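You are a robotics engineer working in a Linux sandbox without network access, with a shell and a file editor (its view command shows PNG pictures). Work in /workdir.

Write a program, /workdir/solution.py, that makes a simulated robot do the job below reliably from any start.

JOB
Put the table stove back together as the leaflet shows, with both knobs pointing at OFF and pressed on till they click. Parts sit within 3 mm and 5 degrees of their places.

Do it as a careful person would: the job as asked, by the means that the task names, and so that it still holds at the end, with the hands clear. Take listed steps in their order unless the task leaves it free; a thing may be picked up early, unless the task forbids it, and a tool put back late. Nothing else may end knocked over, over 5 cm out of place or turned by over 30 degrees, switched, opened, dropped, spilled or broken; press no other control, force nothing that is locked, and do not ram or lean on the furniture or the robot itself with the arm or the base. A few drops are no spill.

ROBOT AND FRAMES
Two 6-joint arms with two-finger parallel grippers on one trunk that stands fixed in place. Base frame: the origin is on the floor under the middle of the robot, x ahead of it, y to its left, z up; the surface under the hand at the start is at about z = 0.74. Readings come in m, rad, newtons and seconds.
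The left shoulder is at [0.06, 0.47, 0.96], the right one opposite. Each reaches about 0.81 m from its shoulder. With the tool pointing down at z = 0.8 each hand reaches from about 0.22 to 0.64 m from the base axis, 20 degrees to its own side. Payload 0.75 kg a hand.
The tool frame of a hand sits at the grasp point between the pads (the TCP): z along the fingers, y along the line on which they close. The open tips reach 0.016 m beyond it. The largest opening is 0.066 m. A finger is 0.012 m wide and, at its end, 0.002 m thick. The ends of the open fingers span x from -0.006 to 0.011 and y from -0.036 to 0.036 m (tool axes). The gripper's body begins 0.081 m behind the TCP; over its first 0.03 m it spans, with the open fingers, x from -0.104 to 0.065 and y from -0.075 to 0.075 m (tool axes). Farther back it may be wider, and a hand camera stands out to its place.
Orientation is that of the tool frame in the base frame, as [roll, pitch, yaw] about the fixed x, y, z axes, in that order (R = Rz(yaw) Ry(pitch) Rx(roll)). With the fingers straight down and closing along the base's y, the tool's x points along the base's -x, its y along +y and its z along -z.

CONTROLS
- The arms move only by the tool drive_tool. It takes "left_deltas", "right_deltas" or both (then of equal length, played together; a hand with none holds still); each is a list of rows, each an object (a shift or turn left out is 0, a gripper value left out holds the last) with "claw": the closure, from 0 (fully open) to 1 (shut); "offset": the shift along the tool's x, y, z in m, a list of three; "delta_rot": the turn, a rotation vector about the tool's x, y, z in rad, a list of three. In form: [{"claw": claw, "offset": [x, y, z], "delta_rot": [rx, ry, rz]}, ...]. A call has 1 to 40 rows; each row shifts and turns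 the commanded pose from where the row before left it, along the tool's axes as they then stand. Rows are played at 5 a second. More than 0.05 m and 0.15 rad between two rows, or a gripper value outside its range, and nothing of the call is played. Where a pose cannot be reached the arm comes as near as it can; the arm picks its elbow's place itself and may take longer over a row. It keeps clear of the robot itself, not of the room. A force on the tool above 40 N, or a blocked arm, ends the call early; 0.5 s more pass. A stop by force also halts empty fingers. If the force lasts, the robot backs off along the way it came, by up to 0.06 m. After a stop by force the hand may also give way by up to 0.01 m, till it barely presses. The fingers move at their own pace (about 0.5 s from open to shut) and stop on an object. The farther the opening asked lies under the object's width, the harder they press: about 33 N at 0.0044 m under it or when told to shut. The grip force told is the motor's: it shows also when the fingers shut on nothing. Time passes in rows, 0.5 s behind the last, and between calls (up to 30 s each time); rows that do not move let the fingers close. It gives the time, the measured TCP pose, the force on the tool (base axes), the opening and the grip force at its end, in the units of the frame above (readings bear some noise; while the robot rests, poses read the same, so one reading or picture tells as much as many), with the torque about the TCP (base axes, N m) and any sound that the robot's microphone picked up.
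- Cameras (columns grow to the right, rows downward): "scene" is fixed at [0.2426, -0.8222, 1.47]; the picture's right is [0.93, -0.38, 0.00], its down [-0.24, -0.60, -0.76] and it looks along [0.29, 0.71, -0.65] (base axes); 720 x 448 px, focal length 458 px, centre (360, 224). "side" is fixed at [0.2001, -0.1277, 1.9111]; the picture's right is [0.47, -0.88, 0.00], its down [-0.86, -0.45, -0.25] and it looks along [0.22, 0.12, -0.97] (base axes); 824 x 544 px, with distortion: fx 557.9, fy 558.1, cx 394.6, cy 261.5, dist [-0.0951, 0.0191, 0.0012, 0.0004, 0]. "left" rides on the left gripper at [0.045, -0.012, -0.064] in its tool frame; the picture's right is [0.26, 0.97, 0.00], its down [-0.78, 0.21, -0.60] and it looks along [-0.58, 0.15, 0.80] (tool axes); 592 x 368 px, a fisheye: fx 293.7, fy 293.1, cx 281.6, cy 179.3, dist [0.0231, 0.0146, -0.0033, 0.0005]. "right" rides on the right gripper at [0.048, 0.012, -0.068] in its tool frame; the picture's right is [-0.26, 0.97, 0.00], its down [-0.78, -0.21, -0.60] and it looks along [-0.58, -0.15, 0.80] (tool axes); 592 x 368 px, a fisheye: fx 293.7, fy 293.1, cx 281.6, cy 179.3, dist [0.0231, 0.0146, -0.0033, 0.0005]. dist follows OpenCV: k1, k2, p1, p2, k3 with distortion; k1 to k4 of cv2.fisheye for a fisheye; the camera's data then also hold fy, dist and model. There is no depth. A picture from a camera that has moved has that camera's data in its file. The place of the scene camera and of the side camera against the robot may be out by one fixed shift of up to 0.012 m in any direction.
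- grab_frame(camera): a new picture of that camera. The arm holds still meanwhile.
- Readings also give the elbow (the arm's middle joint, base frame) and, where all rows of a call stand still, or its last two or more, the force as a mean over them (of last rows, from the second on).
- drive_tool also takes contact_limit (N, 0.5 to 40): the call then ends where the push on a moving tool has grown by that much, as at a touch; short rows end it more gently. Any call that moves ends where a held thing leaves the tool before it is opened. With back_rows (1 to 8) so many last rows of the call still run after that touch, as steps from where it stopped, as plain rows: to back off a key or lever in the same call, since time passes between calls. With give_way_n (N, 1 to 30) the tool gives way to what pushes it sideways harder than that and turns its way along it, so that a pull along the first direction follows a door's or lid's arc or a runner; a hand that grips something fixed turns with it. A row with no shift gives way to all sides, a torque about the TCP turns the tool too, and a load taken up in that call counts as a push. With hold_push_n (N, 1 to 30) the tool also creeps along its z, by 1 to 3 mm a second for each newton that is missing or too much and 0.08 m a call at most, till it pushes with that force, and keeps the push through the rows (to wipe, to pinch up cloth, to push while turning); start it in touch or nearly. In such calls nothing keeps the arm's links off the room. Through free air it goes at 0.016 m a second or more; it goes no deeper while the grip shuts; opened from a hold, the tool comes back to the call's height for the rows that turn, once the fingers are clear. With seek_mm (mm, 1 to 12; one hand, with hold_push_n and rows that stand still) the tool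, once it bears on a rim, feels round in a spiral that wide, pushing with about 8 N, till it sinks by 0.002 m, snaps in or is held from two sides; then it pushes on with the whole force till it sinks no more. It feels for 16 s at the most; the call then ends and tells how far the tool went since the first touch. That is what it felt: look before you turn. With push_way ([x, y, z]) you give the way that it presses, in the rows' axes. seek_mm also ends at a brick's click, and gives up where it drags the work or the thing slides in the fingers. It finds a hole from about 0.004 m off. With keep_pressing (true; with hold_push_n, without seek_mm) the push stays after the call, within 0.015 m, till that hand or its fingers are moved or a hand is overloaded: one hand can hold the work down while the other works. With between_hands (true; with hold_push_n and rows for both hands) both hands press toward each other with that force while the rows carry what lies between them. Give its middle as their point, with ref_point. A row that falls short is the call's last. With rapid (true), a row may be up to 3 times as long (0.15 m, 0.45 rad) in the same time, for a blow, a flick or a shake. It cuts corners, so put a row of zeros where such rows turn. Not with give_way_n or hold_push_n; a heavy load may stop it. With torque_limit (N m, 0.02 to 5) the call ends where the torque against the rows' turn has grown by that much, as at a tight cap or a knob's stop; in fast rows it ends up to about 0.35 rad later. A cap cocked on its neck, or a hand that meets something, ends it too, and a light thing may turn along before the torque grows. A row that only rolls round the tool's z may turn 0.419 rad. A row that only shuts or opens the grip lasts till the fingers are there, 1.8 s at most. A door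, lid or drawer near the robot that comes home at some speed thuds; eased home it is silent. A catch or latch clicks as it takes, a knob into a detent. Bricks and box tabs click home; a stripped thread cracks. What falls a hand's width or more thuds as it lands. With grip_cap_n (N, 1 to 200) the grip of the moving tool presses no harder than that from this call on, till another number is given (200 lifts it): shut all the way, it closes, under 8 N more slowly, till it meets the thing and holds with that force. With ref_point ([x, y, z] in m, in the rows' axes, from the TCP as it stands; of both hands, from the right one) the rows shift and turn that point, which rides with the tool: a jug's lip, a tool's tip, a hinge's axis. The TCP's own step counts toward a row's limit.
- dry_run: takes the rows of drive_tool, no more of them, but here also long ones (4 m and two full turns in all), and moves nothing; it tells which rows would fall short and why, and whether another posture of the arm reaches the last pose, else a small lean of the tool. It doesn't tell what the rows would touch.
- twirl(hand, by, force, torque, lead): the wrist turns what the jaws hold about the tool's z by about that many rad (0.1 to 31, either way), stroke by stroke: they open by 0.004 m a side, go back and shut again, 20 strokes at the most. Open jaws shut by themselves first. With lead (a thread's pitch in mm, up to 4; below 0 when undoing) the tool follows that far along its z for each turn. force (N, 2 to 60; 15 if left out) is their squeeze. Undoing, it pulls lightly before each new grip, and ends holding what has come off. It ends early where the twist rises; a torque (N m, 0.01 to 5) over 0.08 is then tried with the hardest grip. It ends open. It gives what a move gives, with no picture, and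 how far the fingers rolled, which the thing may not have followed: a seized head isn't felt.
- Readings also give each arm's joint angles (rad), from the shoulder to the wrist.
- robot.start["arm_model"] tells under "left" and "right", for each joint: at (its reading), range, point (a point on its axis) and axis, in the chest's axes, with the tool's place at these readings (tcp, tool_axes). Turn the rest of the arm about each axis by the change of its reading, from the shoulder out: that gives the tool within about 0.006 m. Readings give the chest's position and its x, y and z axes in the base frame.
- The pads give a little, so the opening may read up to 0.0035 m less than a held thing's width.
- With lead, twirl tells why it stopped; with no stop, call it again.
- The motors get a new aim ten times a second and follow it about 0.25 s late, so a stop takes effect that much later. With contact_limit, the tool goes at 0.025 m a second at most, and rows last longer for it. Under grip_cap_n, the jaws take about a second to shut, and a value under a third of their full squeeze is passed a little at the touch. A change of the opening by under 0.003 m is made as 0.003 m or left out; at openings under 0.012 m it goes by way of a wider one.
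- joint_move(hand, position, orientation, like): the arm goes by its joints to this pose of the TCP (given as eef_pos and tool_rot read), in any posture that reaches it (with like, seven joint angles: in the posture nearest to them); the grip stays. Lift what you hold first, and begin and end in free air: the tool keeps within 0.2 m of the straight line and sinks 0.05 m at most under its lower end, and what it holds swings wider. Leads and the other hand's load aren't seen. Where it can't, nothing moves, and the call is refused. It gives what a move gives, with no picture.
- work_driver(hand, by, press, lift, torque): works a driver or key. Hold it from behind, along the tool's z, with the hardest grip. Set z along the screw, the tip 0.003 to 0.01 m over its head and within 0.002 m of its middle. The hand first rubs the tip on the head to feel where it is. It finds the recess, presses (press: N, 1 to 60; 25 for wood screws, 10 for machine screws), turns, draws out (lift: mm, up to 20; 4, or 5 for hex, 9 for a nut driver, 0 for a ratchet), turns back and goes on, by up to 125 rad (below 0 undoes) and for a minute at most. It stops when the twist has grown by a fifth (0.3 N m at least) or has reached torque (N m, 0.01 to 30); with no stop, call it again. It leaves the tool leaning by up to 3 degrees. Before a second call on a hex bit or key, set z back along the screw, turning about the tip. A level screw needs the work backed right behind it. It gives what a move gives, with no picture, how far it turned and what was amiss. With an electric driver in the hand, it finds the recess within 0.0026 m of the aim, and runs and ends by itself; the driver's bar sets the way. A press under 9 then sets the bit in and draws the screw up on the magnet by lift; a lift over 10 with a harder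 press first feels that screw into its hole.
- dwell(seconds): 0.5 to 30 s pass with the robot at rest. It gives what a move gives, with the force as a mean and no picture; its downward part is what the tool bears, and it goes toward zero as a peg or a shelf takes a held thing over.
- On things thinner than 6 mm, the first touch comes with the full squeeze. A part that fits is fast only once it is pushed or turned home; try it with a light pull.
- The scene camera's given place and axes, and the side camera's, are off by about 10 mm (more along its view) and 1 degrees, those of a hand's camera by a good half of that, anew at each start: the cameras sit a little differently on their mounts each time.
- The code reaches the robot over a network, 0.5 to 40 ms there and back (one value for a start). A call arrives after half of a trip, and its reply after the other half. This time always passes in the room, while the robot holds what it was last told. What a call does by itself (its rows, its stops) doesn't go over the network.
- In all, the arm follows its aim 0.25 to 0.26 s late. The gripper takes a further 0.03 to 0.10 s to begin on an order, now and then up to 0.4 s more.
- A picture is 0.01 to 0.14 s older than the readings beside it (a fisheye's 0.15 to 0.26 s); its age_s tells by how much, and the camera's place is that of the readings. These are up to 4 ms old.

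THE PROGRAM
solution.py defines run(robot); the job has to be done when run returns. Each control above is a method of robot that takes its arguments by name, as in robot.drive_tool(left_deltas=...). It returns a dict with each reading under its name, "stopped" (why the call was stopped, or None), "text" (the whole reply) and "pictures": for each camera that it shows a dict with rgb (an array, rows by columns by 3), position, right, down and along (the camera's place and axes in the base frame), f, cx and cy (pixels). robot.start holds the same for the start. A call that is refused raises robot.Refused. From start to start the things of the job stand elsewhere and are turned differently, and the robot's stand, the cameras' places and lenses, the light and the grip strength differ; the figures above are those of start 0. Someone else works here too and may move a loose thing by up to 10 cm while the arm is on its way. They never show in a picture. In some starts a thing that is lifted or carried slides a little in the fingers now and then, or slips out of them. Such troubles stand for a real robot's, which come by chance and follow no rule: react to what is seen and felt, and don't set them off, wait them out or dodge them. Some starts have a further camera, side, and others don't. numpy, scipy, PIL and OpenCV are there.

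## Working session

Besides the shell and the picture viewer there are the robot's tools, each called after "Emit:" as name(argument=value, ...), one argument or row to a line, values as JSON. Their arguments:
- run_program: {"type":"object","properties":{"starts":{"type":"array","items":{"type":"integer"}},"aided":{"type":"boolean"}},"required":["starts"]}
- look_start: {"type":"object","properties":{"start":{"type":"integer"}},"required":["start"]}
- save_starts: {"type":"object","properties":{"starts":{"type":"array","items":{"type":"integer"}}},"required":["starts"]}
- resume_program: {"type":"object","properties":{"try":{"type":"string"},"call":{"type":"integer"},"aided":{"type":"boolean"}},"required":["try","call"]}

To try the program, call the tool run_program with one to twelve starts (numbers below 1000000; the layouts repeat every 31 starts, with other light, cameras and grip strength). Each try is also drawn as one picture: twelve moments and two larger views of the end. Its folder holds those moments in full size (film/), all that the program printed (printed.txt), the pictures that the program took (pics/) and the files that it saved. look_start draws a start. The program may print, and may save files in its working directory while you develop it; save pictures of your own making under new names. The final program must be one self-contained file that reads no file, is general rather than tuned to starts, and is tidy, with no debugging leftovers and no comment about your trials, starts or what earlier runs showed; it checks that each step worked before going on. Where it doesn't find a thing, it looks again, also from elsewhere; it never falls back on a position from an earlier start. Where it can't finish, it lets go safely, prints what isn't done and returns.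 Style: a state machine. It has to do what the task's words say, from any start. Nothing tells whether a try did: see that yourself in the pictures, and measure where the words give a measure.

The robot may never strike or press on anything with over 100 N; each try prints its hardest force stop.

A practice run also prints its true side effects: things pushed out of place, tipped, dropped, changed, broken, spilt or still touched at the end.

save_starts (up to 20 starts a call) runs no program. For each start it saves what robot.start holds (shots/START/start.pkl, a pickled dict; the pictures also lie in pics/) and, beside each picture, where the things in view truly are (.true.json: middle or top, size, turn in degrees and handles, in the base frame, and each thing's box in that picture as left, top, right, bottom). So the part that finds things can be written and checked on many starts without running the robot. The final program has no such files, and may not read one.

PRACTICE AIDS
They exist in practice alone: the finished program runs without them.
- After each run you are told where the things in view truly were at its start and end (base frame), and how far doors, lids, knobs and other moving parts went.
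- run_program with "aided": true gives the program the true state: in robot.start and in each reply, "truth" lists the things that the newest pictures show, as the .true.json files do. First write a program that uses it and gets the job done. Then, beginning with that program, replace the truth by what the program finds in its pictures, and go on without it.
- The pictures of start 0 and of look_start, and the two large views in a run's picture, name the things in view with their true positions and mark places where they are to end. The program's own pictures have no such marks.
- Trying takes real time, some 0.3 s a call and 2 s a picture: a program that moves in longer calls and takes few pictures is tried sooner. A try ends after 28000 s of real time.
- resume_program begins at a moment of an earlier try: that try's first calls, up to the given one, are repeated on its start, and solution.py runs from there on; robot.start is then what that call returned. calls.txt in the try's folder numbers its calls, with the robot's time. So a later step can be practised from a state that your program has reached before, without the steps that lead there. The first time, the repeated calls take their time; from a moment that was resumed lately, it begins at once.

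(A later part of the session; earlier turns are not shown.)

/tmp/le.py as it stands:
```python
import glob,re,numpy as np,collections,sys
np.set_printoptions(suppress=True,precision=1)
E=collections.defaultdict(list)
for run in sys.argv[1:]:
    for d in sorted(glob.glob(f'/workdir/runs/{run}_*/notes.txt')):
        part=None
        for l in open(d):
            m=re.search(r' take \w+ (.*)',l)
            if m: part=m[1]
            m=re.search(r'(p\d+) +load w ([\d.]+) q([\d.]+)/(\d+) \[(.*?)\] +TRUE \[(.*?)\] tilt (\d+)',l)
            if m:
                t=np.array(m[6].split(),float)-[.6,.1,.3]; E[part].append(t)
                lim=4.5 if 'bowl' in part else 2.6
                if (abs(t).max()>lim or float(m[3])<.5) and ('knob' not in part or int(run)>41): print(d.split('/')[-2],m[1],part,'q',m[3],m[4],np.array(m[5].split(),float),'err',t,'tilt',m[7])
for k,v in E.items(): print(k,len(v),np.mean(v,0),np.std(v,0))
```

Emit:
run_program(
  starts=[12,17,14,10,28,44,13,26,32,43,19,25],
  aided=true,
)

```text
start 12: the program ran to its end; ended at 870 s after 586 calls; force stops 0; side effects: none; picture: runs/042_start12/film.png
truly, at the start (base frame, m): table stove middle [0.56, 0.0, 0.782], turned -90.0 degrees; drip bowl middle [0.446, 0.376, 0.757], turned -88.0 degrees; pan support middle [0.704, 0.41, 0.766], turned 47.0 degrees; small burner middle [0.381, 0.194, 0.768], turned 92.0 degrees; small burner cap middle [0.376, 0.105, 0.755], turned 163.0 degrees; drip bowl middle [0.364, -0.346, 0.757], turned 106.0 degrees; pan support middle [0.598, -0.365, 0.767], turned -45.0 degrees; large burner middle [0.365, -0.2, 0.768], turned 22.0 degrees; large burner cap middle [0.365, -0.09, 0.755], turned -90.0 degrees; stove knob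 middle [0.365, 0.031, 0.762], turned -125.0 degrees; stove knob middle [0.365, -0.031, 0.762], turned -55.0 degrees; narrow white board middle [0.365, 0.0, 0.744], turned -90.0 degrees; long grey board middle [0.51, -0.365, 0.744], turned -90.0 degrees; long white board middle [0.546, 0.379, 0.744], turned -88.0 degrees
truly, at the end (base frame, m): table stove middle [0.56, 0.0, 0.782], turned -90.0 degrees; drip bowl middle [0.585, 0.123, 0.8], turned -66.0 degrees; pan support middle [0.586, 0.123, 0.827], turned 45.0 degrees; small burner middle [0.586, 0.122, 0.805], turned 72.0 degrees; small burner cap middle [0.585, 0.123, 0.826], turned 154.0 degrees; drip bowl middle [0.585, -0.121, 0.8], turned 72.0 degrees; pan support middle [0.585, -0.122, 0.827], turned -45.0 degrees; large burner middle [0.586, -0.122, 0.805], turned -28.0 degrees; large burner cap middle [0.585, -0.122, 0.826], turned -109.0 degrees; stove knob middle [0.464, 0.033, 0.824], turned -90.0 degrees; stove knob middle [0.464, -0.033, 0.824], turned -90.0 degrees; white cake box right front ear middle [0.411, 0.649, 0.741], turned to -0.0 degrees (shut 90.0, open 0.0); long grey board middle [0.51, -0.365, 0.744], turned -90.0 degrees; long white board middle [0.546, 0.379, 0.744], turned -88.0 degrees; white cake box right side middle [0.518, 0.649, 0.741], turned to -0.0 degrees (shut 90.0, open 0.0); white cake box inner wall middle [0.358, 0.76, 0.741], turned to -0.0 degrees (shut 90.0, open 0.0)
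truly, parts that move: white cake box right side turns from 90 (shut) to 0 (open) degrees: -0 at the start, -0 to -0 on the way, -0 at the end; white cake box right front ear turns from 90 (shut) to 0 (open) degrees: -0 at the start, -0 to -0 on the way, -0 at the end; white cake box inner wall turns from 90 (shut) to 0 (open) degrees: -0 at the start, -0 to -0 on the way, -0 at the end; white cake box right back ear turns from 90 (shut) to 0 (open) degrees: 0 at the start, 0 to 0 on the way, 0 at the end; white cake box right lid wing turns from 90 (shut) to 0 (open) degrees: 0 at the start, 0 to 0 on the way, 0 at the end; white cake box back wall turns from 90 (shut) to 0 (open) degrees: 0 at the start, 0 to 0 on the way, 0 at the end
tries [2, 2, 1, 1, 1, 1, 1, 1, 1, 1] cpu 114

start 17: the program ran to its end; ended at 835 s after 548 calls; force stops 0; side effects: none; picture: runs/042_start17/film.png
truly, at the start (base frame, m): table stove middle [0.556, -0.048, 0.782], turned -91.0 degrees; drip bowl middle [0.389, 0.34, 0.757], turned -74.0 degrees; pan support middle [0.647, 0.364, 0.767], turned -69.0 degrees; small burner middle [0.311, 0.17, 0.764], turned 24.0 degrees; small burner cap middle [0.373, 0.055, 0.755], turned 99.0 degrees; drip bowl middle [0.41, -0.415, 0.757], turned -90.0 degrees; pan support middle [0.598, -0.415, 0.767], turned -45.0 degrees; large burner middle [0.333, -0.22, 0.768], turned -14.0 degrees; large burner cap middle [0.365, -0.14, 0.755], turned -90.0 degrees; stove knob middle [0.365, -0.019, 0.762], turned -125.0 degrees; stove knob middle [0.365, -0.081, 0.762], turned -55.0 degrees; narrow white board middle [0.365, -0.05, 0.744], turned -90.0 degrees; long white board middle [0.532, 0.345, 0.744],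 turned -86.0 degrees; long grey board middle [0.51, -0.415, 0.744], turned -90.0 degrees
truly, at the end (base frame, m): table stove middle [0.556, -0.048, 0.782], turned -91.0 degrees; drip bowl middle [0.584, 0.073, 0.8], turned 33.0 degrees; pan support middle [0.584, 0.074, 0.827], turned -136.0 degrees; small burner middle [0.584, 0.074, 0.805], turned 130.0 degrees; small burner cap middle [0.584, 0.074, 0.826], turned 77.0 degrees; drip bowl middle [0.579, -0.17, 0.8], turned -117.0 degrees; pan support middle [0.58, -0.171, 0.827], turned -46.0 degrees; large burner middle [0.579, -0.17, 0.805], turned -57.0 degrees; large burner cap middle [0.579, -0.17, 0.826], turned -103.0 degrees; stove knob middle [0.461, -0.013, 0.824], turned -92.0 degrees; stove knob middle [0.46, -0.079, 0.824], turned -91.0 degrees; white cake box right front ear middle [0.411, 0.599, 0.741], turned to -0.0 degrees (shut 90.0, open 0.0); long grey board middle [0.51, -0.415, 0.744], turned -90.0 degrees; white cake box inner wall middle [0.358, 0.71, 0.741], turned to -0.0 degrees (shut 90.0, open 0.0); white cake box wall top middle [0.385, 0.71, 0.741], turned to -0.0 degrees (shut 90.0, open 0.0); white cake box right side middle [0.518, 0.599, 0.741], turned to -0.0 degrees (shut 90.0, open 0.0)
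truly, parts that move: white cake box right side turns from 90 (shut) to 0 (open) degrees: -0 at the start, -0 to -0 on the way, -0 at the end; white cake box right back ear turns from 90 (shut) to 0 (open) degrees: 0 at the start, 0 to 0 on the way, 0 at the end; white cake box right front ear turns from 90 (shut) to 0 (open) degrees: -0 at the start, -0 to -0 on the way, -0 at the end; white cake box inner wall turns from 90 (shut) to 0 (open) degrees: -0 at the start, -0 to -0 on the way, -0 at the end; white cake box wall top turns from 90 (shut) to 0 (open) degrees: -0 at the start, -0 to -0 on the way, -0 at the end; white cake box right lid wing turns from 90 (shut) to 0 (open) degrees: 0 at the start, 0 to 0 on the way, 0 at the end
tries [2, 2, 1, 1, 1, 1, 1, 1, 1, 1] cpu 104

start 14: the program ran to its end; ended at 843 s after 559 calls; force stops 0; side effects: none; picture: runs/042_start14/film.png
truly, at the start (base frame, m): table stove middle [0.56, 0.0, 0.782], turned -90.0 degrees; drip bowl middle [0.407, 0.466, 0.757], turned -77.0 degrees; pan support middle [0.687, 0.432, 0.765], turned -146.0 degrees; small burner middle [0.32, 0.227, 0.76], turned -83.0 degrees; small burner cap middle [0.333, 0.138, 0.755], turned -143.0 degrees; drip bowl middle [0.41, -0.365, 0.757], turned -90.0 degrees; pan support middle [0.598, -0.365, 0.767], turned -45.0 degrees; large burner middle [0.352, -0.246, 0.766], turned -161.0 degrees; large burner cap middle [0.365, -0.09, 0.755], turned -90.0 degrees; stove knob middle [0.365, 0.031, 0.762], turned -125.0 degrees; stove knob middle [0.365, -0.031, 0.762], turned -55.0 degrees; narrow white board middle [0.365, 0.0, 0.744], turned -90.0 degrees; long white board middle [0.536, 0.383, 0.744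], turned -88.0 degrees; long grey board middle [0.51, -0.365, 0.744], turned -90.0 degrees
truly, at the end (base frame, m): table stove middle [0.56, 0.0, 0.782], turned -90.0 degrees; drip bowl middle [0.586, 0.122, 0.8], turned 20.0 degrees; pan support middle [0.586, 0.122, 0.827], turned 135.0 degrees; small burner middle [0.586, 0.122, 0.805], turned 47.0 degrees; small burner cap middle [0.586, 0.122, 0.826], turned 177.0 degrees; drip bowl middle [0.585, -0.121, 0.8], turned -115.0 degrees; pan support middle [0.585, -0.123, 0.827], turned -45.0 degrees; large burner middle [0.587, -0.122, 0.805], turned -4.0 degrees; large burner cap middle [0.586, -0.122, 0.826], turned -100.0 degrees; stove knob middle [0.464, 0.033, 0.824], turned -91.0 degrees; stove knob middle [0.464, -0.033, 0.824], turned -89.0 degrees; white cake box right front ear middle [0.411, 0.649, 0.741], turned to -0.0 degrees (shut 90.0, open 0.0); long grey board middle [0.51, -0.365, 0.744], turned -90.0 degrees; long white board middle [0.536, 0.383, 0.744], turned -88.0 degrees; white cake box right side middle [0.518, 0.649, 0.741], turned to -0.0 degrees (shut 90.0, open 0.0); white cake box inner wall middle [0.358, 0.76, 0.741], turned to -0.0 degrees (shut 90.0, open 0.0)
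truly, parts that move: white cake box right side turns from 90 (shut) to 0 (open) degrees: -0 at the start, -0 to -0 on the way, -0 at the end; white cake box right back ear turns from 90 (shut) to 0 (open) degrees: 0 at the start, 0 to 0 on the way, 0 at the end; white cake box right front ear turns from 90 (shut) to 0 (open) degrees: -0 at the start, -0 to -0 on the way, -0 at the end; white cake box inner wall turns from 90 (shut) to 0 (open) degrees: -0 at the start, -0 to -0 on the way, -0 at the end; white cake box right lid wing turns from 90 (shut) to 0 (open) degrees: 0 at the start, 0 to 0 on the way, 0 at the end
tries [2, 2, 1, 1, 1, 1, 1, 1, 1, 1] cpu 106

start 10: the program ran to its end; ended at 1017 s after 665 calls; force stops 0; side effects: none; picture: runs/042_start10/film.png
truly, at the start (base frame, m): table stove middle [0.66, -0.1, 0.782], turned -90.0 degrees; drip bowl middle [0.528, 0.289, 0.757], turned -88.0 degrees; pan support middle [0.742, 0.374, 0.766], turned 74.0 degrees; small burner middle [0.43, 0.135, 0.76], turned 89.0 degrees; small burner cap middle [0.431, 0.02, 0.755], turned 116.0 degrees; drip bowl middle [0.478, -0.535, 0.757], turned -6.0 degrees; pan support middle [0.698, -0.465, 0.767], turned -45.0 degrees; large burner middle [0.453, -0.301, 0.768], turned -45.0 degrees; large burner cap middle [0.519, -0.402, 0.755], turned -9.0 degrees; stove knob middle [0.465, -0.069, 0.762], turned -125.0 degrees; stove knob middle [0.465, -0.131, 0.762], turned -55.0 degrees; narrow white board middle [0.465, -0.1, 0.744], turned -90.0 degrees
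truly, at the end (base frame, m): table stove middle [0.66, -0.1, 0.782], turned -90.0 degrees; drip bowl middle [0.686, 0.021, 0.8], turned -20.0 degrees; pan support middle [0.685, 0.021, 0.827], turned 45.0 degrees; small burner middle [0.686, 0.023, 0.805], turned 107.0 degrees; small burner cap middle [0.685, 0.023, 0.826], turned 165.0 degrees; drip bowl middle [0.685, -0.222, 0.8], turned 94.0 degrees; pan support middle [0.686, -0.222, 0.827], turned -45.0 degrees; large burner middle [0.687, -0.222, 0.805], turned 55.0 degrees; large burner cap middle [0.687, -0.223, 0.826], turned -79.0 degrees; stove knob middle [0.564, -0.067, 0.824], turned -89.0 degrees; stove knob middle [0.564, -0.133, 0.824], turned -89.0 degrees; white cake box right front ear middle [0.511, 0.549, 0.741], turned to -0.0 degrees (shut 90.0, open 0.0); white cake box inner wall middle [0.458, 0.66, 0.741], turned to -0.0 degrees (shut 90.0, open 0.0); white cake box wall top middle [0.485, 0.66, 0.741], turned to -0.0 degrees (shut 90.0, open 0.0); white cake box front wall middle [0.513, 0.66, 0.741], turned to -0.0 degrees (shut 90.0, open 0.0); long grey board middle [0.61, -0.465, 0.744], turned -90.0 degrees
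truly, parts that move: white cake box right side turns from 90 (shut) to 0 (open) degrees: -0 at the start, -0 to -0 on the way, -0 at the end; white cake box right front ear turns from 90 (shut) to 0 (open) degrees: -0 at the start, -0 to -0 on the way, -0 at the end; white cake box right back ear turns from 90 (shut) to 0 (open) degrees: 0 at the start, 0 to 0 on the way, 0 at the end; white cake box inner wall turns from 90 (shut) to 0 (open) degrees: -0 at the start, -0 to -0 on the way, -0 at the end; white cake box wall top turns from 90 (shut) to 0 (open) degrees: -0 at the start, -0 to -0 on the way, -0 at the end; white cake box front wall turns from 90 (shut) to 0 (open) degrees: -0 at the start, -0 to -0 on the way, -0 at the end; white cake box right lid wing turns from 90 (shut) to 0 (open) degrees: 0 at the start, 0 to 0 on the way, 0 at the end
left small burner: stopped in row 5 (left hand): the held thing left the tool; the commanded pose is now the measured one
tries [2, 2, 6, 1, 1, 1, 1, 1, 1, 1] cpu 123

start 28: the program ran to its end; ended at 792 s after 522 calls; force stops 0; side effects: none; picture: runs/042_start28/film.png
truly, at the start (base frame, m): table stove middle [0.51, 0.05, 0.782], turned -90.0 degrees; drip bowl middle [0.35, 0.448, 0.757], turned 88.0 degrees; pan support middle [0.61, 0.497, 0.767], turned 97.0 degrees; small burner middle [0.296, 0.205, 0.768], turned -118.0 degrees; small burner cap middle [0.315, 0.134, 0.755], turned -88.0 degrees; drip bowl middle [0.36, -0.315, 0.757], turned -90.0 degrees; pan support middle [0.548, -0.315, 0.767], turned -45.0 degrees; large burner middle [0.298, -0.142, 0.768], turned 138.0 degrees; large burner cap middle [0.321, -0.046, 0.755], turned -88.0 degrees; stove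 knob middle [0.317, 0.075, 0.762], turned -123.0 degrees; stove knob middle [0.319, 0.013, 0.762], turned -53.0 degrees; narrow white board middle [0.318, 0.044, 0.744], turned -88.0 degrees; long grey board middle [0.46, -0.315, 0.744], turned -90.0 degrees
truly, at the end (base frame, m): table stove middle [0.51, 0.05, 0.782], turned -90.0 degrees; drip bowl middle [0.536, 0.172, 0.8], turned 95.0 degrees; pan support middle [0.535, 0.173, 0.827], turned 45.0 degrees; small burner middle [0.536, 0.172, 0.805], turned -66.0 degrees; small burner cap middle [0.536, 0.171, 0.826], turned -44.0 degrees; drip bowl middle [0.536, -0.072, 0.8], turned -115.0 degrees; pan support middle [0.535, -0.072, 0.827], turned -46.0 degrees; large burner middle [0.536, -0.072, 0.805], turned 87.0 degrees; large burner cap middle [0.535, -0.072, 0.826], turned -88.0 degrees; stove knob middle [0.414, 0.083, 0.824], turned -90.0 degrees; stove knob middle [0.414, 0.017, 0.824], turned -90.0 degrees; long white board middle [0.48, 0.448, 0.744], turned -77.0 degrees; long grey board middle [0.46, -0.315, 0.744], turned -90.0 degrees; white cake box right front ear middle [0.361, 0.7, 0.741], turned to -0.0 degrees (shut 90.0, open 0.0); folded orange t-shirt middle [0.605, -0.524, 0.771], turned -89.0 degrees; white cake box right side middle [0.468, 0.7, 0.741], turned to -0.0 degrees (shut 90.0, open 0.0)
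truly, parts that move: white cake box right side turns from 90 (shut) to 0 (open) degrees: -0 at the start, -0 to -0 on the way, -0 at the end; white cake box right front ear turns from 90 (shut) to 0 (open) degrees: -0 at the start, -0 to -0 on the way, -0 at the end; white cake box inner wall turns from 90 (shut) to 0 (open) degrees: -0 at the start, -0 to -0 on the way, -0 at the end; white cake box right back ear turns from 90 (shut) to 0 (open) degrees: 0 at the start, 0 to 0 on the way, 0 at the end; white cake box wall top turns from 90 (shut) to 0 (open) degrees: -0 at the start, -0 to -0 on the way, -0 at the end; white cake box right lid wing turns from 90 (shut) to 0 (open) degrees: 0 at the start, 0 to 0 on the way, 0 at the end
tries [3, 2, 1, 1, 1, 1, 1, 1, 1, 1] cpu 103

start 44: the program ran to its end; ended at 867 s after 600 calls; force stops 0; side effects: none; picture: runs/042_start44/film.png
truly, at the start (base frame, m): table stove middle [0.56, 0.0, 0.782], turned -90.0 degrees; drip bowl middle [0.402, 0.391, 0.757], turned -83.0 degrees; pan support middle [0.607, 0.478, 0.767], turned -78.0 degrees; small burner middle [0.358, 0.215, 0.768], turned -6.0 degrees; small burner cap middle [0.355, 0.096, 0.755], turned -91.0 degrees; drip bowl middle [0.371, -0.377, 0.757], turned 97.0 degrees; pan support middle [0.598, -0.365, 0.767], turned -45.0 degrees; large burner middle [0.338, -0.187, 0.768], turned 170.0 degrees; large burner cap middle [0.353, -0.084, 0.755], turned -91.0 degrees; stove knob middle [0.354, 0.037, 0.762], turned -126.0 degrees; stove knob middle [0.354, -0.025, 0.762], turned -56.0 degrees; narrow white board middle [0.354, 0.006, 0.744], turned -91.0 degrees; long grey board middle [0.51, -0.365, 0.744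], turned -90.0 degrees; long white board middle [0.501, 0.404, 0.744], turned -83.0 degrees
truly, at the end (base frame, m): table stove middle [0.56, 0.0, 0.782], turned -90.0 degrees; drip bowl middle [0.586, 0.121, 0.8], turned -65.0 degrees; pan support middle [0.586, 0.121, 0.827], turned -135.0 degrees; small burner middle [0.586, 0.121, 0.805], turned -46.0 degrees; small burner cap middle [0.585, 0.121, 0.826], turned -51.0 degrees; drip bowl middle [0.586, -0.123, 0.8], turned 65.0 degrees; pan support middle [0.586, -0.122, 0.827], turned -45.0 degrees; large burner middle [0.586, -0.122, 0.805], turned 117.0 degrees; large burner cap middle [0.586, -0.122, 0.826], turned -121.0 degrees; stove knob middle [0.464, 0.033, 0.824], turned -91.0 degrees; stove knob middle [0.464, -0.033, 0.824], turned -90.0 degrees; long white board middle [0.501, 0.404, 0.744], turned -83.0 degrees; white cake box right front ear middle [0.411, 0.649, 0.741], turned to -0.0 degrees (shut 90.0, open 0.0); long grey board middle [0.51, -0.365, 0.744], turned -90.0 degrees; white cake box right side middle [0.518, 0.649, 0.741], turned to -0.0 degrees (shut 90.0, open 0.0); white cake box inner wall middle [0.358, 0.76, 0.741], turned to -0.0 degrees (shut 90.0, open 0.0)
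truly, parts that move: white cake box right side turns from 90 (shut) to 0 (open) degrees: -0 at the start, -0 to -0 on the way, -0 at the end; white cake box right back ear turns from 90 (shut) to 0 (open) degrees: 0 at the start, 0 to 0 on the way, 0 at the end; white cake box right front ear turns from 90 (shut) to 0 (open) degrees: -0 at the start, -0 to -0 on the way, -0 at the end; white cake box inner wall turns from 90 (shut) to 0 (open) degrees: -0 at the start, -0 to -0 on the way, -0 at the end; white cake box front wall turns from 90 (shut) to 0 (open) degrees: -0 at the start, -0 to -0 on the way, -0 at the end; white cake box right lid wing turns from 90 (shut) to 0 (open) degrees: 0 at the start, 0 to 0 on the way, 0 at the end
tries [2, 2, 1, 1, 1, 1, 1, 1, 1, 1] cpu 113

start 13: the program ran to its end; ended at 847 s after 536 calls; force stops 0; side effects: none; picture: runs/042_start13/film.png
truly, at the start (base frame, m): table stove middle [0.56, 0.0, 0.782], turned -90.0 degrees; drip bowl middle [0.402, 0.391, 0.757], turned -83.0 degrees; pan support middle [0.606, 0.478, 0.767], turned -78.0 degrees; small burner middle [0.358, 0.215, 0.768], turned -6.0 degrees; small burner cap middle [0.355, 0.096, 0.755], turned -91.0 degrees; drip bowl middle [0.371, -0.377, 0.757], turned 97.0 degrees; pan support middle [0.598, -0.365, 0.767], turned -45.0 degrees; large burner middle [0.338, -0.186, 0.768], turned 170.0 degrees; large burner cap middle [0.353, -0.084, 0.755], turned -91.0 degrees; stove knob middle [0.354, 0.037, 0.762], turned -126.0 degrees; stove knob middle [0.354, -0.025, 0.762], turned -56.0 degrees; narrow white board middle [0.354, 0.006, 0.744], turned -91.0 degrees; long grey board middle [0.51, -0.365, 0.744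], turned -90.0 degrees; long white board middle [0.501, 0.404, 0.744], turned -83.0 degrees
truly, at the end (base frame, m): table stove middle [0.56, 0.0, 0.782], turned -90.0 degrees; drip bowl middle [0.585, 0.122, 0.8], turned -36.0 degrees; pan support middle [0.606, 0.478, 0.767], turned -78.0 degrees; small burner middle [0.586, 0.123, 0.805], turned 54.0 degrees; small burner cap middle [0.413, 0.123, 0.762], turned -56.0 degrees; drip bowl middle [0.586, -0.121, 0.8], turned 65.0 degrees; pan support middle [0.598, -0.365, 0.767], turned -45.0 degrees; large burner middle [0.586, -0.121, 0.805], turned 116.0 degrees; large burner cap middle [0.353, -0.084, 0.755], turned -91.0 degrees; stove knob middle [0.354, 0.037, 0.762], turned -126.0 degrees; stove knob middle [0.354, -0.025, 0.762], turned -56.0 degrees; long white board middle [0.501, 0.404, 0.744], turned -83.0 degrees; white cake box right front ear middle [0.411, 0.65, 0.741], turned to -0.0 degrees (shut 90.0, open 0.0); long grey board middle [0.51, -0.365, 0.744], turned -90.0 degrees; white cake box right side middle [0.518, 0.65, 0.741], turned to -0.0 degrees (shut 90.0, open 0.0); white cake box inner wall middle [0.358, 0.76, 0.741], turned to -0.0 degrees (shut 90.0, open 0.0)
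truly, parts that move: white cake box right side turns from 90 (shut) to 0 (open) degrees: -0 at the start, -0 to -0 on the way, -0 at the end; white cake box right back ear turns from 90 (shut) to 0 (open) degrees: 0 at the start, 0 to 0 on the way, 0 at the end; white cake box right front ear turns from 90 (shut) to 0 (open) degrees: -0 at the start, -0 to -0 on the way, -0 at the end; white cake box inner wall turns from 90 (shut) to 0 (open) degrees: -0 at the start, -0 to -0 on the way, -0 at the end; white cake box front wall turns from 90 (shut) to 0 (open) degrees: -0 at the start, -0 to -0 on the way, -0 at the end
left small cap: stopped in row 6 (left hand): the held thing left the tool; the commanded pose is now the measured one
not done: the left small cap is not in its place
not done: the right large cap is not in its place
not done: the left pan support is not in its place
not done: the right pan support is not in its place
not done: the left knob is not in its place
not done: the right knob is not in its place
tries [2, 2, 1, 1, 9, 0, 0, 0, 0, 0] cpu 164

start 26: the program ran to its end; ended at 843 s after 575 calls; force stops 0; side effects: none; picture: runs/042_start26/film.png
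truly, at the start (base frame, m): table stove middle [0.51, 0.0, 0.782], turned -90.0 degrees; drip bowl middle [0.347, 0.43, 0.757], turned -171.0 degrees; pan support middle [0.64, 0.411, 0.767], turned 50.0 degrees; small burner middle [0.308, 0.247, 0.762], turned -168.0 degrees; small burner cap middle [0.316, 0.093, 0.755], turned -93.0 degrees; drip bowl middle [0.36, -0.365, 0.757], turned -90.0 degrees; pan support middle [0.548, -0.365, 0.767], turned -45.0 degrees; large burner middle [0.323, -0.24, 0.76], turned -161.0 degrees; large burner cap middle [0.295, -0.138, 0.755], turned -172.0 degrees; stove knob middle [0.313, 0.034, 0.762], turned -128.0 degrees; stove knob middle [0.31, -0.028, 0.762], turned -58.0 degrees; narrow white board middle [0.311, 0.003, 0.744], turned -93.0 degrees; long grey board middle [0.46, -0.365, 0.744], turned -90.0 degrees; long white board middle [0.481, 0.388, 0.744], turned -84.0 degrees
truly, at the end (base frame, m): table stove middle [0.51, 0.0, 0.782], turned -90.0 degrees; drip bowl middle [0.537, 0.121, 0.8], turned -66.0 degrees; pan support middle [0.536, 0.122, 0.827], turned 45.0 degrees; small burner middle [0.536, 0.122, 0.805], turned 86.0 degrees; small burner cap middle [0.536, 0.122, 0.826], turned -74.0 degrees; drip bowl middle [0.536, -0.121, 0.8], turned -115.0 degrees; pan support middle [0.537, -0.121, 0.827], turned -45.0 degrees; large burner middle [0.536, -0.122, 0.805], turned 169.0 degrees; large burner cap middle [0.536, -0.122, 0.826], turned 118.0 degrees; stove knob middle [0.414, 0.033, 0.824], turned -91.0 degrees; stove knob middle [0.414, -0.033, 0.824], turned -90.0 degrees; long grey board middle [0.46, -0.365, 0.744], turned -90.0 degrees; white cake box right front ear middle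 [0.361, 0.649, 0.741], turned to -0.0 degrees (shut 90.0, open 0.0); long white board middle [0.481, 0.388, 0.744], turned -84.0 degrees; white cake box right side middle [0.468, 0.649, 0.741], turned to -0.0 degrees (shut 90.0, open 0.0); white cake box inner wall middle [0.308, 0.76, 0.741], turned to -0.0 degrees (shut 90.0, open 0.0)
truly, parts that move: white cake box right side turns from 90 (shut) to 0 (open) degrees: -0 at the start, -0 to -0 on the way, -0 at the end; white cake box right front ear turns from 90 (shut) to 0 (open) degrees: -0 at the start, -0 to -0 on the way, -0 at the end; white cake box inner wall turns from 90 (shut) to 0 (open) degrees: -0 at the start, -0 to -0 on the way, -0 at the end; white cake box right back ear turns from 90 (shut) to 0 (open) degrees: 0 at the start, 0 to 0 on the way, 0 at the end; white cake box front wall turns from 90 (shut) to 0 (open) degrees: -0 at the start, -0 to -0 on the way, -0 at the end; white cake box right lid wing turns from 90 (shut) to 0 (open) degrees: 0 at the start, 0 to 0 on the way, 0 at the end; white cake box back wall turns from 90 (shut) to 0 (open) degrees: 0 at the start, 0 to 0 on the way, 0 at the end
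tries [2, 2, 1, 1, 1, 1, 1, 1, 1, 1] cpu 101

start 32: the program ran to its end; ended at 922 s after 604 calls; force stops 0; side effects: none; picture: runs/042_start32/film.png
truly, at the start (base frame, m): table stove middle [0.56, 0.0, 0.782], turned -90.0 degrees; drip bowl middle [0.364, 0.4, 0.757], turned -98.0 degrees; pan support middle [0.641, 0.361, 0.767], turned 2.0 degrees; small burner middle [0.325, 0.242, 0.76], turned 127.0 degrees; small burner cap middle [0.348, 0.137, 0.755], turned -19.0 degrees; drip bowl middle [0.41, -0.365, 0.757], turned -90.0 degrees; pan support middle [0.642, -0.352, 0.767], turned -91.0 degrees; large burner middle [0.391, -0.234, 0.763], turned -135.0 degrees; large burner cap middle [0.371, -0.086, 0.755], turned -89.0 degrees; stove knob middle [0.368, 0.035, 0.762], turned -124.0 degrees; stove knob middle [0.37, -0.027, 0.762], turned -54.0 degrees; narrow white board middle [0.369, 0.004, 0.744], turned -89.0 degrees; long white board middle [0.509, 0.381, 0.744], turned -88.0 degrees; long grey board middle [0.51, -0.365, 0.744], turned -90.0 degrees
truly, at the end (base frame, m): table stove middle [0.56, 0.0, 0.782], turned -90.0 degrees; drip bowl middle [0.587, 0.122, 0.8], turned 119.0 degrees; pan support middle [0.586, 0.122, 0.827], turned -45.0 degrees; small burner middle [0.587, 0.122, 0.805], turned -102.0 degrees; small burner cap middle [0.587, 0.122, 0.826], turned 32.0 degrees; drip bowl middle [0.586, -0.12, 0.8], turned -128.0 degrees; pan support middle [0.586, -0.121, 0.827], turned -44.0 degrees; large burner middle [0.586, -0.122, 0.805], turned -86.0 degrees; large burner cap middle [0.586, -0.122, 0.826], turned -88.0 degrees; stove knob middle [0.464, 0.033, 0.824], turned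 -90.0 degrees; stove knob middle [0.464, -0.033, 0.824], turned -90.0 degrees; white cake box right front ear middle [0.411, 0.649, 0.741], turned to -0.0 degrees (shut 90.0, open 0.0); long white board middle [0.509, 0.381, 0.744], turned -88.0 degrees; long grey board middle [0.513, -0.363, 0.744], turned -91.0 degrees; white cake box right side middle [0.518, 0.649, 0.741], turned to -0.0 degrees (shut 90.0, open 0.0); white cake box inner wall middle [0.358, 0.76, 0.741], turned to -0.0 degrees (shut 90.0, open 0.0)
truly, parts that move: white cake box right side turns from 90 (shut) to 0 (open) degrees: -0 at the start, -0 to -0 on the way, -0 at the end; white cake box right front ear turns from 90 (shut) to 0 (open) degrees: -0 at the start, -0 to -0 on the way, -0 at the end; white cake box inner wall turns from 90 (shut) to 0 (open) degrees: -0 at the start, -0 to -0 on the way, -0 at the end; white cake box right back ear turns from 90 (shut) to 0 (open) degrees: 0 at the start, 0 to 0 on the way, 0 at the end; white cake box right lid wing turns from 90 (shut) to 0 (open) degrees: 0 at the start, 0 to 0 on the way, 0 at the end
left small cap: stopped in row 5 (left hand): the held thing left the tool; the commanded pose is now the measured one
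tries [4, 2, 1, 1, 2, 1, 1, 1, 1, 1] cpu 119

start 43: the program ran to its end; ended at 805 s after 539 calls; force stops 0; side effects: none; picture: runs/042_start43/film.png
truly, at the start (base frame, m): table stove middle [0.56, 0.0, 0.782], turned -90.0 degrees; drip bowl middle [0.446, 0.376, 0.757], turned -88.0 degrees; pan support middle [0.704, 0.41, 0.766], turned 47.0 degrees; small burner middle [0.381, 0.194, 0.768], turned 92.0 degrees; small burner cap middle [0.376, 0.105, 0.755], turned 163.0 degrees; drip bowl middle [0.364, -0.346, 0.757], turned 106.0 degrees; pan support middle [0.598, -0.365, 0.767], turned -45.0 degrees; large burner middle [0.365, -0.2, 0.768], turned 22.0 degrees; large burner cap middle [0.365, -0.09, 0.755], turned -90.0 degrees; stove knob middle [0.365, 0.031, 0.762], turned -125.0 degrees; stove knob middle [0.365, -0.031, 0.762], turned -55.0 degrees; narrow white board middle [0.365, 0.0, 0.744], turned -90.0 degrees; long grey board middle [0.51, -0.365, 0.744], turned -90.0 degrees
truly, at the end (base frame, m): table stove middle [0.56, 0.0, 0.782], turned -90.0 degrees; drip bowl middle [0.585, 0.122, 0.8], turned -65.0 degrees; pan support middle [0.585, 0.122, 0.827], turned 45.0 degrees; small burner middle [0.586, 0.121, 0.805], turned 61.0 degrees; small burner cap middle [0.586, 0.121, 0.826], turned 153.0 degrees; drip bowl middle [0.586, -0.122, 0.8], turned 9.0 degrees; pan support middle [0.585, -0.122, 0.827], turned -45.0 degrees; large burner middle [0.586, -0.122, 0.805], turned -28.0 degrees; large burner cap middle [0.586, -0.122, 0.826], turned -109.0 degrees; stove knob middle [0.464, 0.033, 0.824], turned -90.0 degrees; stove knob middle [0.464, -0.033, 0.824], turned -90.0 degrees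; white cake box right front ear middle [0.411, 0.649, 0.741], turned to -0.0 degrees (shut 90.0, open 0.0); long grey board middle [0.51, -0.365, 0.744], turned -90.0 degrees; long white board middle [0.546, 0.379, 0.744], turned -88.0 degrees; white cake box right side middle [0.518, 0.649, 0.741], turned to -0.0 degrees (shut 90.0, open 0.0); white cake box inner wall middle [0.358, 0.76, 0.741], turned to -0.0 degrees (shut 90.0, open 0.0)
truly, parts that move: white cake box right side turns from 90 (shut) to 0 (open) degrees: -0 at the start, -0 to -0 on the way, -0 at the end; white cake box right front ear turns from 90 (shut) to 0 (open) degrees: -0 at the start, -0 to -0 on the way, -0 at the end; white cake box inner wall turns from 90 (shut) to 0 (open) degrees: -0 at the start, -0 to -0 on the way, -0 at the end; white cake box right back ear turns from 90 (shut) to 0 (open) degrees: 0 at the start, 0 to 0 on the way, 0 at the end; white cake box right lid wing turns from 90 (shut) to 0 (open) degrees: 0 at the start, 0 to 0 on the way, 0 at the end; white cake box back wall turns from 90 (shut) to 0 (open) degrees: 0 at the start, 0 to 0 on the way, 0 at the end
tries [2, 2, 1, 1, 1, 1, 2, 1, 1, 1] cpu 102

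start 19: the program ran to its end; ended at 840 s after 570 calls; force stops 0; side effects: none; picture: runs/042_start19/film.png
truly, at the start (base frame, m): table stove middle [0.56, 0.0, 0.782], turned -90.0 degrees; drip bowl middle [0.419, 0.432, 0.757], turned 107.0 degrees; pan support middle [0.644, 0.419, 0.766], turned -98.0 degrees; small burner middle [0.358, 0.166, 0.768], turned -89.0 degrees; small burner cap middle [0.36, 0.086, 0.755], turned -89.0 degrees; drip bowl middle [0.41, -0.365, 0.757], turned -90.0 degrees; pan support middle [0.598, -0.365, 0.767], turned -45.0 degrees; large burner middle [0.325, -0.236, 0.76], turned -116.0 degrees; large burner cap middle [0.349, -0.153, 0.755], turned -169.0 degrees; stove knob middle [0.361, 0.027, 0.762], turned -124.0 degrees; stove knob middle [0.363, -0.035, 0.762], turned -54.0 degrees; narrow white board middle [0.362, -0.004, 0.744], turned -89.0 degrees; long grey board middle [0.51, -0.365, 0.744], turned -90.0 degrees; long white board middle [0.504, 0.365, 0.744], turned -86.0 degrees
truly, at the end (base frame, m): table stove middle [0.56, 0.0, 0.782], turned -90.0 degrees; drip bowl middle [0.586, 0.122, 0.8], turned 28.0 degrees; pan support middle [0.586, 0.122, 0.827], turned -135.0 degrees; small burner middle [0.587, 0.122, 0.805], turned -107.0 degrees; small burner cap middle [0.587, 0.122, 0.826], turned -70.0 degrees; drip bowl middle [0.586, -0.122, 0.8], turned -115.0 degrees; pan support middle [0.586, -0.122, 0.827], turned -45.0 degrees; large burner middle [0.586, -0.122, 0.805], turned 114.0 degrees; large burner cap middle [0.586, -0.122, 0.826], turned -139.0 degrees; stove knob middle [0.464, 0.033, 0.824], turned -90.0 degrees; stove knob middle [0.464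, -0.033, 0.824], turned -89.0 degrees; white cake box right front ear middle [0.411, 0.649, 0.741], turned to -0.0 degrees (shut 90.0, open 0.0); long grey board middle [0.51, -0.365, 0.744], turned -90.0 degrees; long white board middle [0.504, 0.365, 0.744], turned -86.0 degrees; white cake box right side middle [0.518, 0.649, 0.741], turned to -0.0 degrees (shut 90.0, open 0.0); white cake box inner wall middle [0.358, 0.76, 0.741], turned to -0.0 degrees (shut 90.0, open 0.0)
truly, parts that move: white cake box right side turns from 90 (shut) to 0 (open) degrees: -0 at the start, -0 to -0 on the way, -0 at the end; white cake box right back ear turns from 90 (shut) to 0 (open) degrees: 0 at the start, 0 to 0 on the way, 0 at the end; white cake box right front ear turns from 90 (shut) to 0 (open) degrees: -0 at the start, -0 to -0 on the way, -0 at the end; white cake box inner wall turns from 90 (shut) to 0 (open) degrees: -0 at the start, -0 to -0 on the way, -0 at the end; white cake box right lid wing turns from 90 (shut) to 0 (open) degrees: 0 at the start, 0 to 0 on the way, 0 at the end
tries [2, 2, 1, 1, 1, 1, 1, 1, 1, 1] cpu 109

start 25: the program ran to its end; ended at 809 s after 545 calls; force stops 0; side effects: none; picture: runs/042_start25/film.png
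truly, at the start (base frame, m): table stove middle [0.56, 0.0, 0.782], turned -90.0 degrees; drip bowl middle [0.416, 0.39, 0.757], turned -93.0 degrees; pan support middle [0.668, 0.444, 0.765], turned 17.0 degrees; small burner middle [0.346, 0.153, 0.768], turned 5.0 degrees; small burner cap middle [0.365, 0.09, 0.755], turned -90.0 degrees; drip bowl middle [0.359, -0.434, 0.757], turned 168.0 degrees; pan support middle [0.598, -0.365, 0.767], turned -45.0 degrees; large burner middle [0.338, -0.238, 0.764], turned -180.0 degrees; large burner cap middle [0.356, -0.11, 0.755], turned 1.0 degrees; stove knob middle [0.365, 0.031, 0.762], turned -125.0 degrees; stove knob middle [0.365, -0.031, 0.762], turned -55.0 degrees; narrow white board middle [0.365, 0.0, 0.744], turned -90.0 degrees; long grey board middle [0.51, -0.365, 0.744], turned -90.0 degrees; long white board middle [0.516, 0.384, 0.744], turned -93.0 degrees
truly, at the end (base frame, m): table stove middle [0.56, 0.0, 0.782], turned -90.0 degrees; drip bowl middle [0.585, 0.121, 0.8], turned -35.0 degrees; pan support middle [0.586, 0.122, 0.827], turned -46.0 degrees; small burner middle [0.586, 0.122, 0.805], turned -24.0 degrees; small burner cap middle [0.586, 0.122, 0.826], turned -69.0 degrees; drip bowl middle [0.586, -0.122, 0.8], turned -24.0 degrees; pan support middle [0.585, -0.122, 0.827], turned -46.0 degrees; large burner middle [0.586, -0.122, 0.805], turned -57.0 degrees; large burner cap middle [0.586, -0.122, 0.826], turned 11.0 degrees; stove knob middle [0.464, 0.033, 0.824], turned -91.0 degrees; stove knob middle [0.464, -0.033, 0.824], turned -89.0 degrees; white cake box right front ear middle [0.411, 0.649, 0.741], turned to -0.0 degrees (shut 90.0, open 0.0); long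 white board middle [0.516, 0.384, 0.744], turned -93.0 degrees; long grey board middle [0.51, -0.365, 0.744], turned -90.0 degrees; white cake box right side middle [0.518, 0.649, 0.741], turned to -0.0 degrees (shut 90.0, open 0.0); white cake box inner wall middle [0.358, 0.76, 0.741], turned to -0.0 degrees (shut 90.0, open 0.0)
truly, parts that move: white cake box right side turns from 90 (shut) to 0 (open) degrees: -0 at the start, -0 to -0 on the way, -0 at the end; white cake box right front ear turns from 90 (shut) to 0 (open) degrees: -0 at the start, -0 to -0 on the way, -0 at the end; white cake box inner wall turns from 90 (shut) to 0 (open) degrees: -0 at the start, -0 to -0 on the way, -0 at the end; white cake box right back ear turns from 90 (shut) to 0 (open) degrees: 0 at the start, 0 to 0 on the way, 0 at the end; white cake box front wall turns from 90 (shut) to 0 (open) degrees: -0 at the start, -0 to -0 on the way, -0 at the end; white cake box right lid wing turns from 90 (shut) to 0 (open) degrees: 0 at the start, 0 to 0 on the way, 0 at the end
tries [2, 2, 1, 1, 1, 1, 1, 1, 1, 1] cpu 109
```

```bash
cd /workdir/dev; export OMP_NUM_THREADS=1; python /tmp/le.py 042; grep -n -A75 'approach left small cap' ../runs/042_start13/notes.txt | cut -c1-190 | head -110; cat sh.py
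```

```text
042_start10 p60 large cap q 0.45 26 [-0.1 -0.4 -0.5 -1.4 -0.9] err [0.4 0.2 1. ] tilt 1
042_start17 p35 small burner q 0.89 58 [ -0.1   1.4   0.3 -10.    4.7] err [0.3 2.7 0.5] tilt 17
042_start26 p57 pan support q 0.85 53 [ -0.7   0.5   1.3   1.5 -41. ] err [ 0.2  0.3 -3.1] tilt 0
042_start28 p48 large cap q 0.39 22 [  1.    0.4   1.   -1.4 -12.2] err [ 0.7  0.4 -0.6] tilt 1
042_start32 p41 large burner q 0.37 26 [ 0.   0.3 -0.9  7.2 40. ] err [-1.7  2.5 -0.8] tilt 67
042_start32 p52 large cap q 0.47 28 [ 0.3  0.1 -0.3  3.5 -0.2] err [-0.4 -0.3  0.8] tilt 0
042_start32 p65 pan support q 0.87 73 [-1.2  0.  -2.6 -4.1 61.7] err [-0.1  0.3 -2.7] tilt 4
drip bowl 48 [0.8 0.2 0.7] [1.  0.7 1. ]
small burner 30 [ 0.6 -0.2 -0.3] [0.6 0.9 0.7]
large burner 24 [ 0.   0.5 -0.4] [0.5 0.6 0.5]
small cap 22 [ 0.4 -0.4  0.4] [0.5 0.6 0.7]
large cap 22 [0.2 0.3 0.4] [0.4 0.5 0.7]
pan support 46 [ 0.6  0.1 -1.5] [0.7 0.5 0.5]
knob 44 [-0.1  0.   0.5] [0.6 0.5 0.6]
112:  442 p41 approach left small cap
113-  442 p41   plan left cost 0.33 lean 20>20 final True
114-  457 p42   pre left small cap s0.73 q0.89/63 at [-205.5   95.3  -54.6] tilt 2 moved [ 0.6 -0.5 -0.9]
115-  457 p42   spigot 0.45
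116-  457 p42   plan left cost 0.33 lean 20>20 final True
117-  457 p42 take left small cap
118-  464 p42   closed 44.5 33 [ 0.2  0.2 -0.1]
119-  468 p42   !! left stopped in row 6 (left hand): the held thing left the tool; the commanded pose is now the measured one None
120-  468 p42   TROUBLE stopped in row 6 (left hand): the held thing left the tool; the commanded pose is now the measured one
121-  468 p42 recover left small cap
122-  470 p42 choose left small cap
123-  470 p42 find left small cap
124-  536 p52   adopt left small cap s0.73 q0.96/46 at [ -50.  -334.9  -52.6] tilt 26
125:  536 p52 approach left small cap
126-  536 p52   NO PLAN
127-  536 p52 choose left small cap
128-  536 p52 find left small cap
129-  565 p55   adopt left small cap s0.72 q0.92/48 at [  99.1 -320.5  -55.9] tilt 33
130:  565 p55 approach left small cap
131-  565 p55   NO PLAN
132-  565 p55 choose left small cap
133-  565 p55 find left small cap
134-  632 p64   adopt left small cap s0.55 q0.68/46 at [  7.8 406.3 -54.8] tilt 39
135:  632 p64 approach left small cap
136-  632 p64   NO PLAN
137-  632 p64 choose left small cap
138-  632 p64 find left small cap
139-  689 p73   adopt left small cap s0.54 q0.66/45 at [  8.3 407.3 -55.2] tilt 39
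140:  689 p73 approach left small cap
141-  689 p73   NO PLAN
142-  689 p73 choose left small cap
143-  689 p73 find left small cap
144-  760 p83   adopt left small cap s0.56 q0.69/44 at [ -50.9 -332.6  -52.4] tilt 30
145:  760 p83 approach left small cap
146-  760 p83   NO PLAN
147-  760 p83 choose left small cap
148-  760 p83 find left small cap
149-  775 p85   adopt left small cap s0.76 q0.98/51 at [ 111.7 -385.1  -56.4] tilt 29
150:  775 p85 approach left small cap
151-  775 p85   NO PLAN
152-  775 p85 choose left small cap
153-  775 p85 find left small cap
154-  838 p94   adopt left small cap s0.54 q0.65/47 at [ 11.8 406.1 -56. ] tilt 39
155:  838 p94 approach left small cap
156-  838 p94   NO PLAN
157-  838 p94 choose left small cap
158-  838 p94 finish left small cap
import sys, cv2, numpy as np, glob
run=sys.argv[1]; ims=[]
for n in sys.argv[2:]:
    f=glob.glob(f'/workdir/runs/{run}/pics/{int(n):03d}_*.png')[0]; im=cv2.imread(f); cv2.putText(im,n,(5,20),0,.6,(0,255,0),2); ims.append(im)
c=3 if len(ims)>4 else 2
while len(ims)%c: ims.append(0*ims[0])
cv2.imwrite('/tmp/a.png',np.vstack([np.hstack(ims[i:i+c]) for i in range(0,len(ims),c)]))
```

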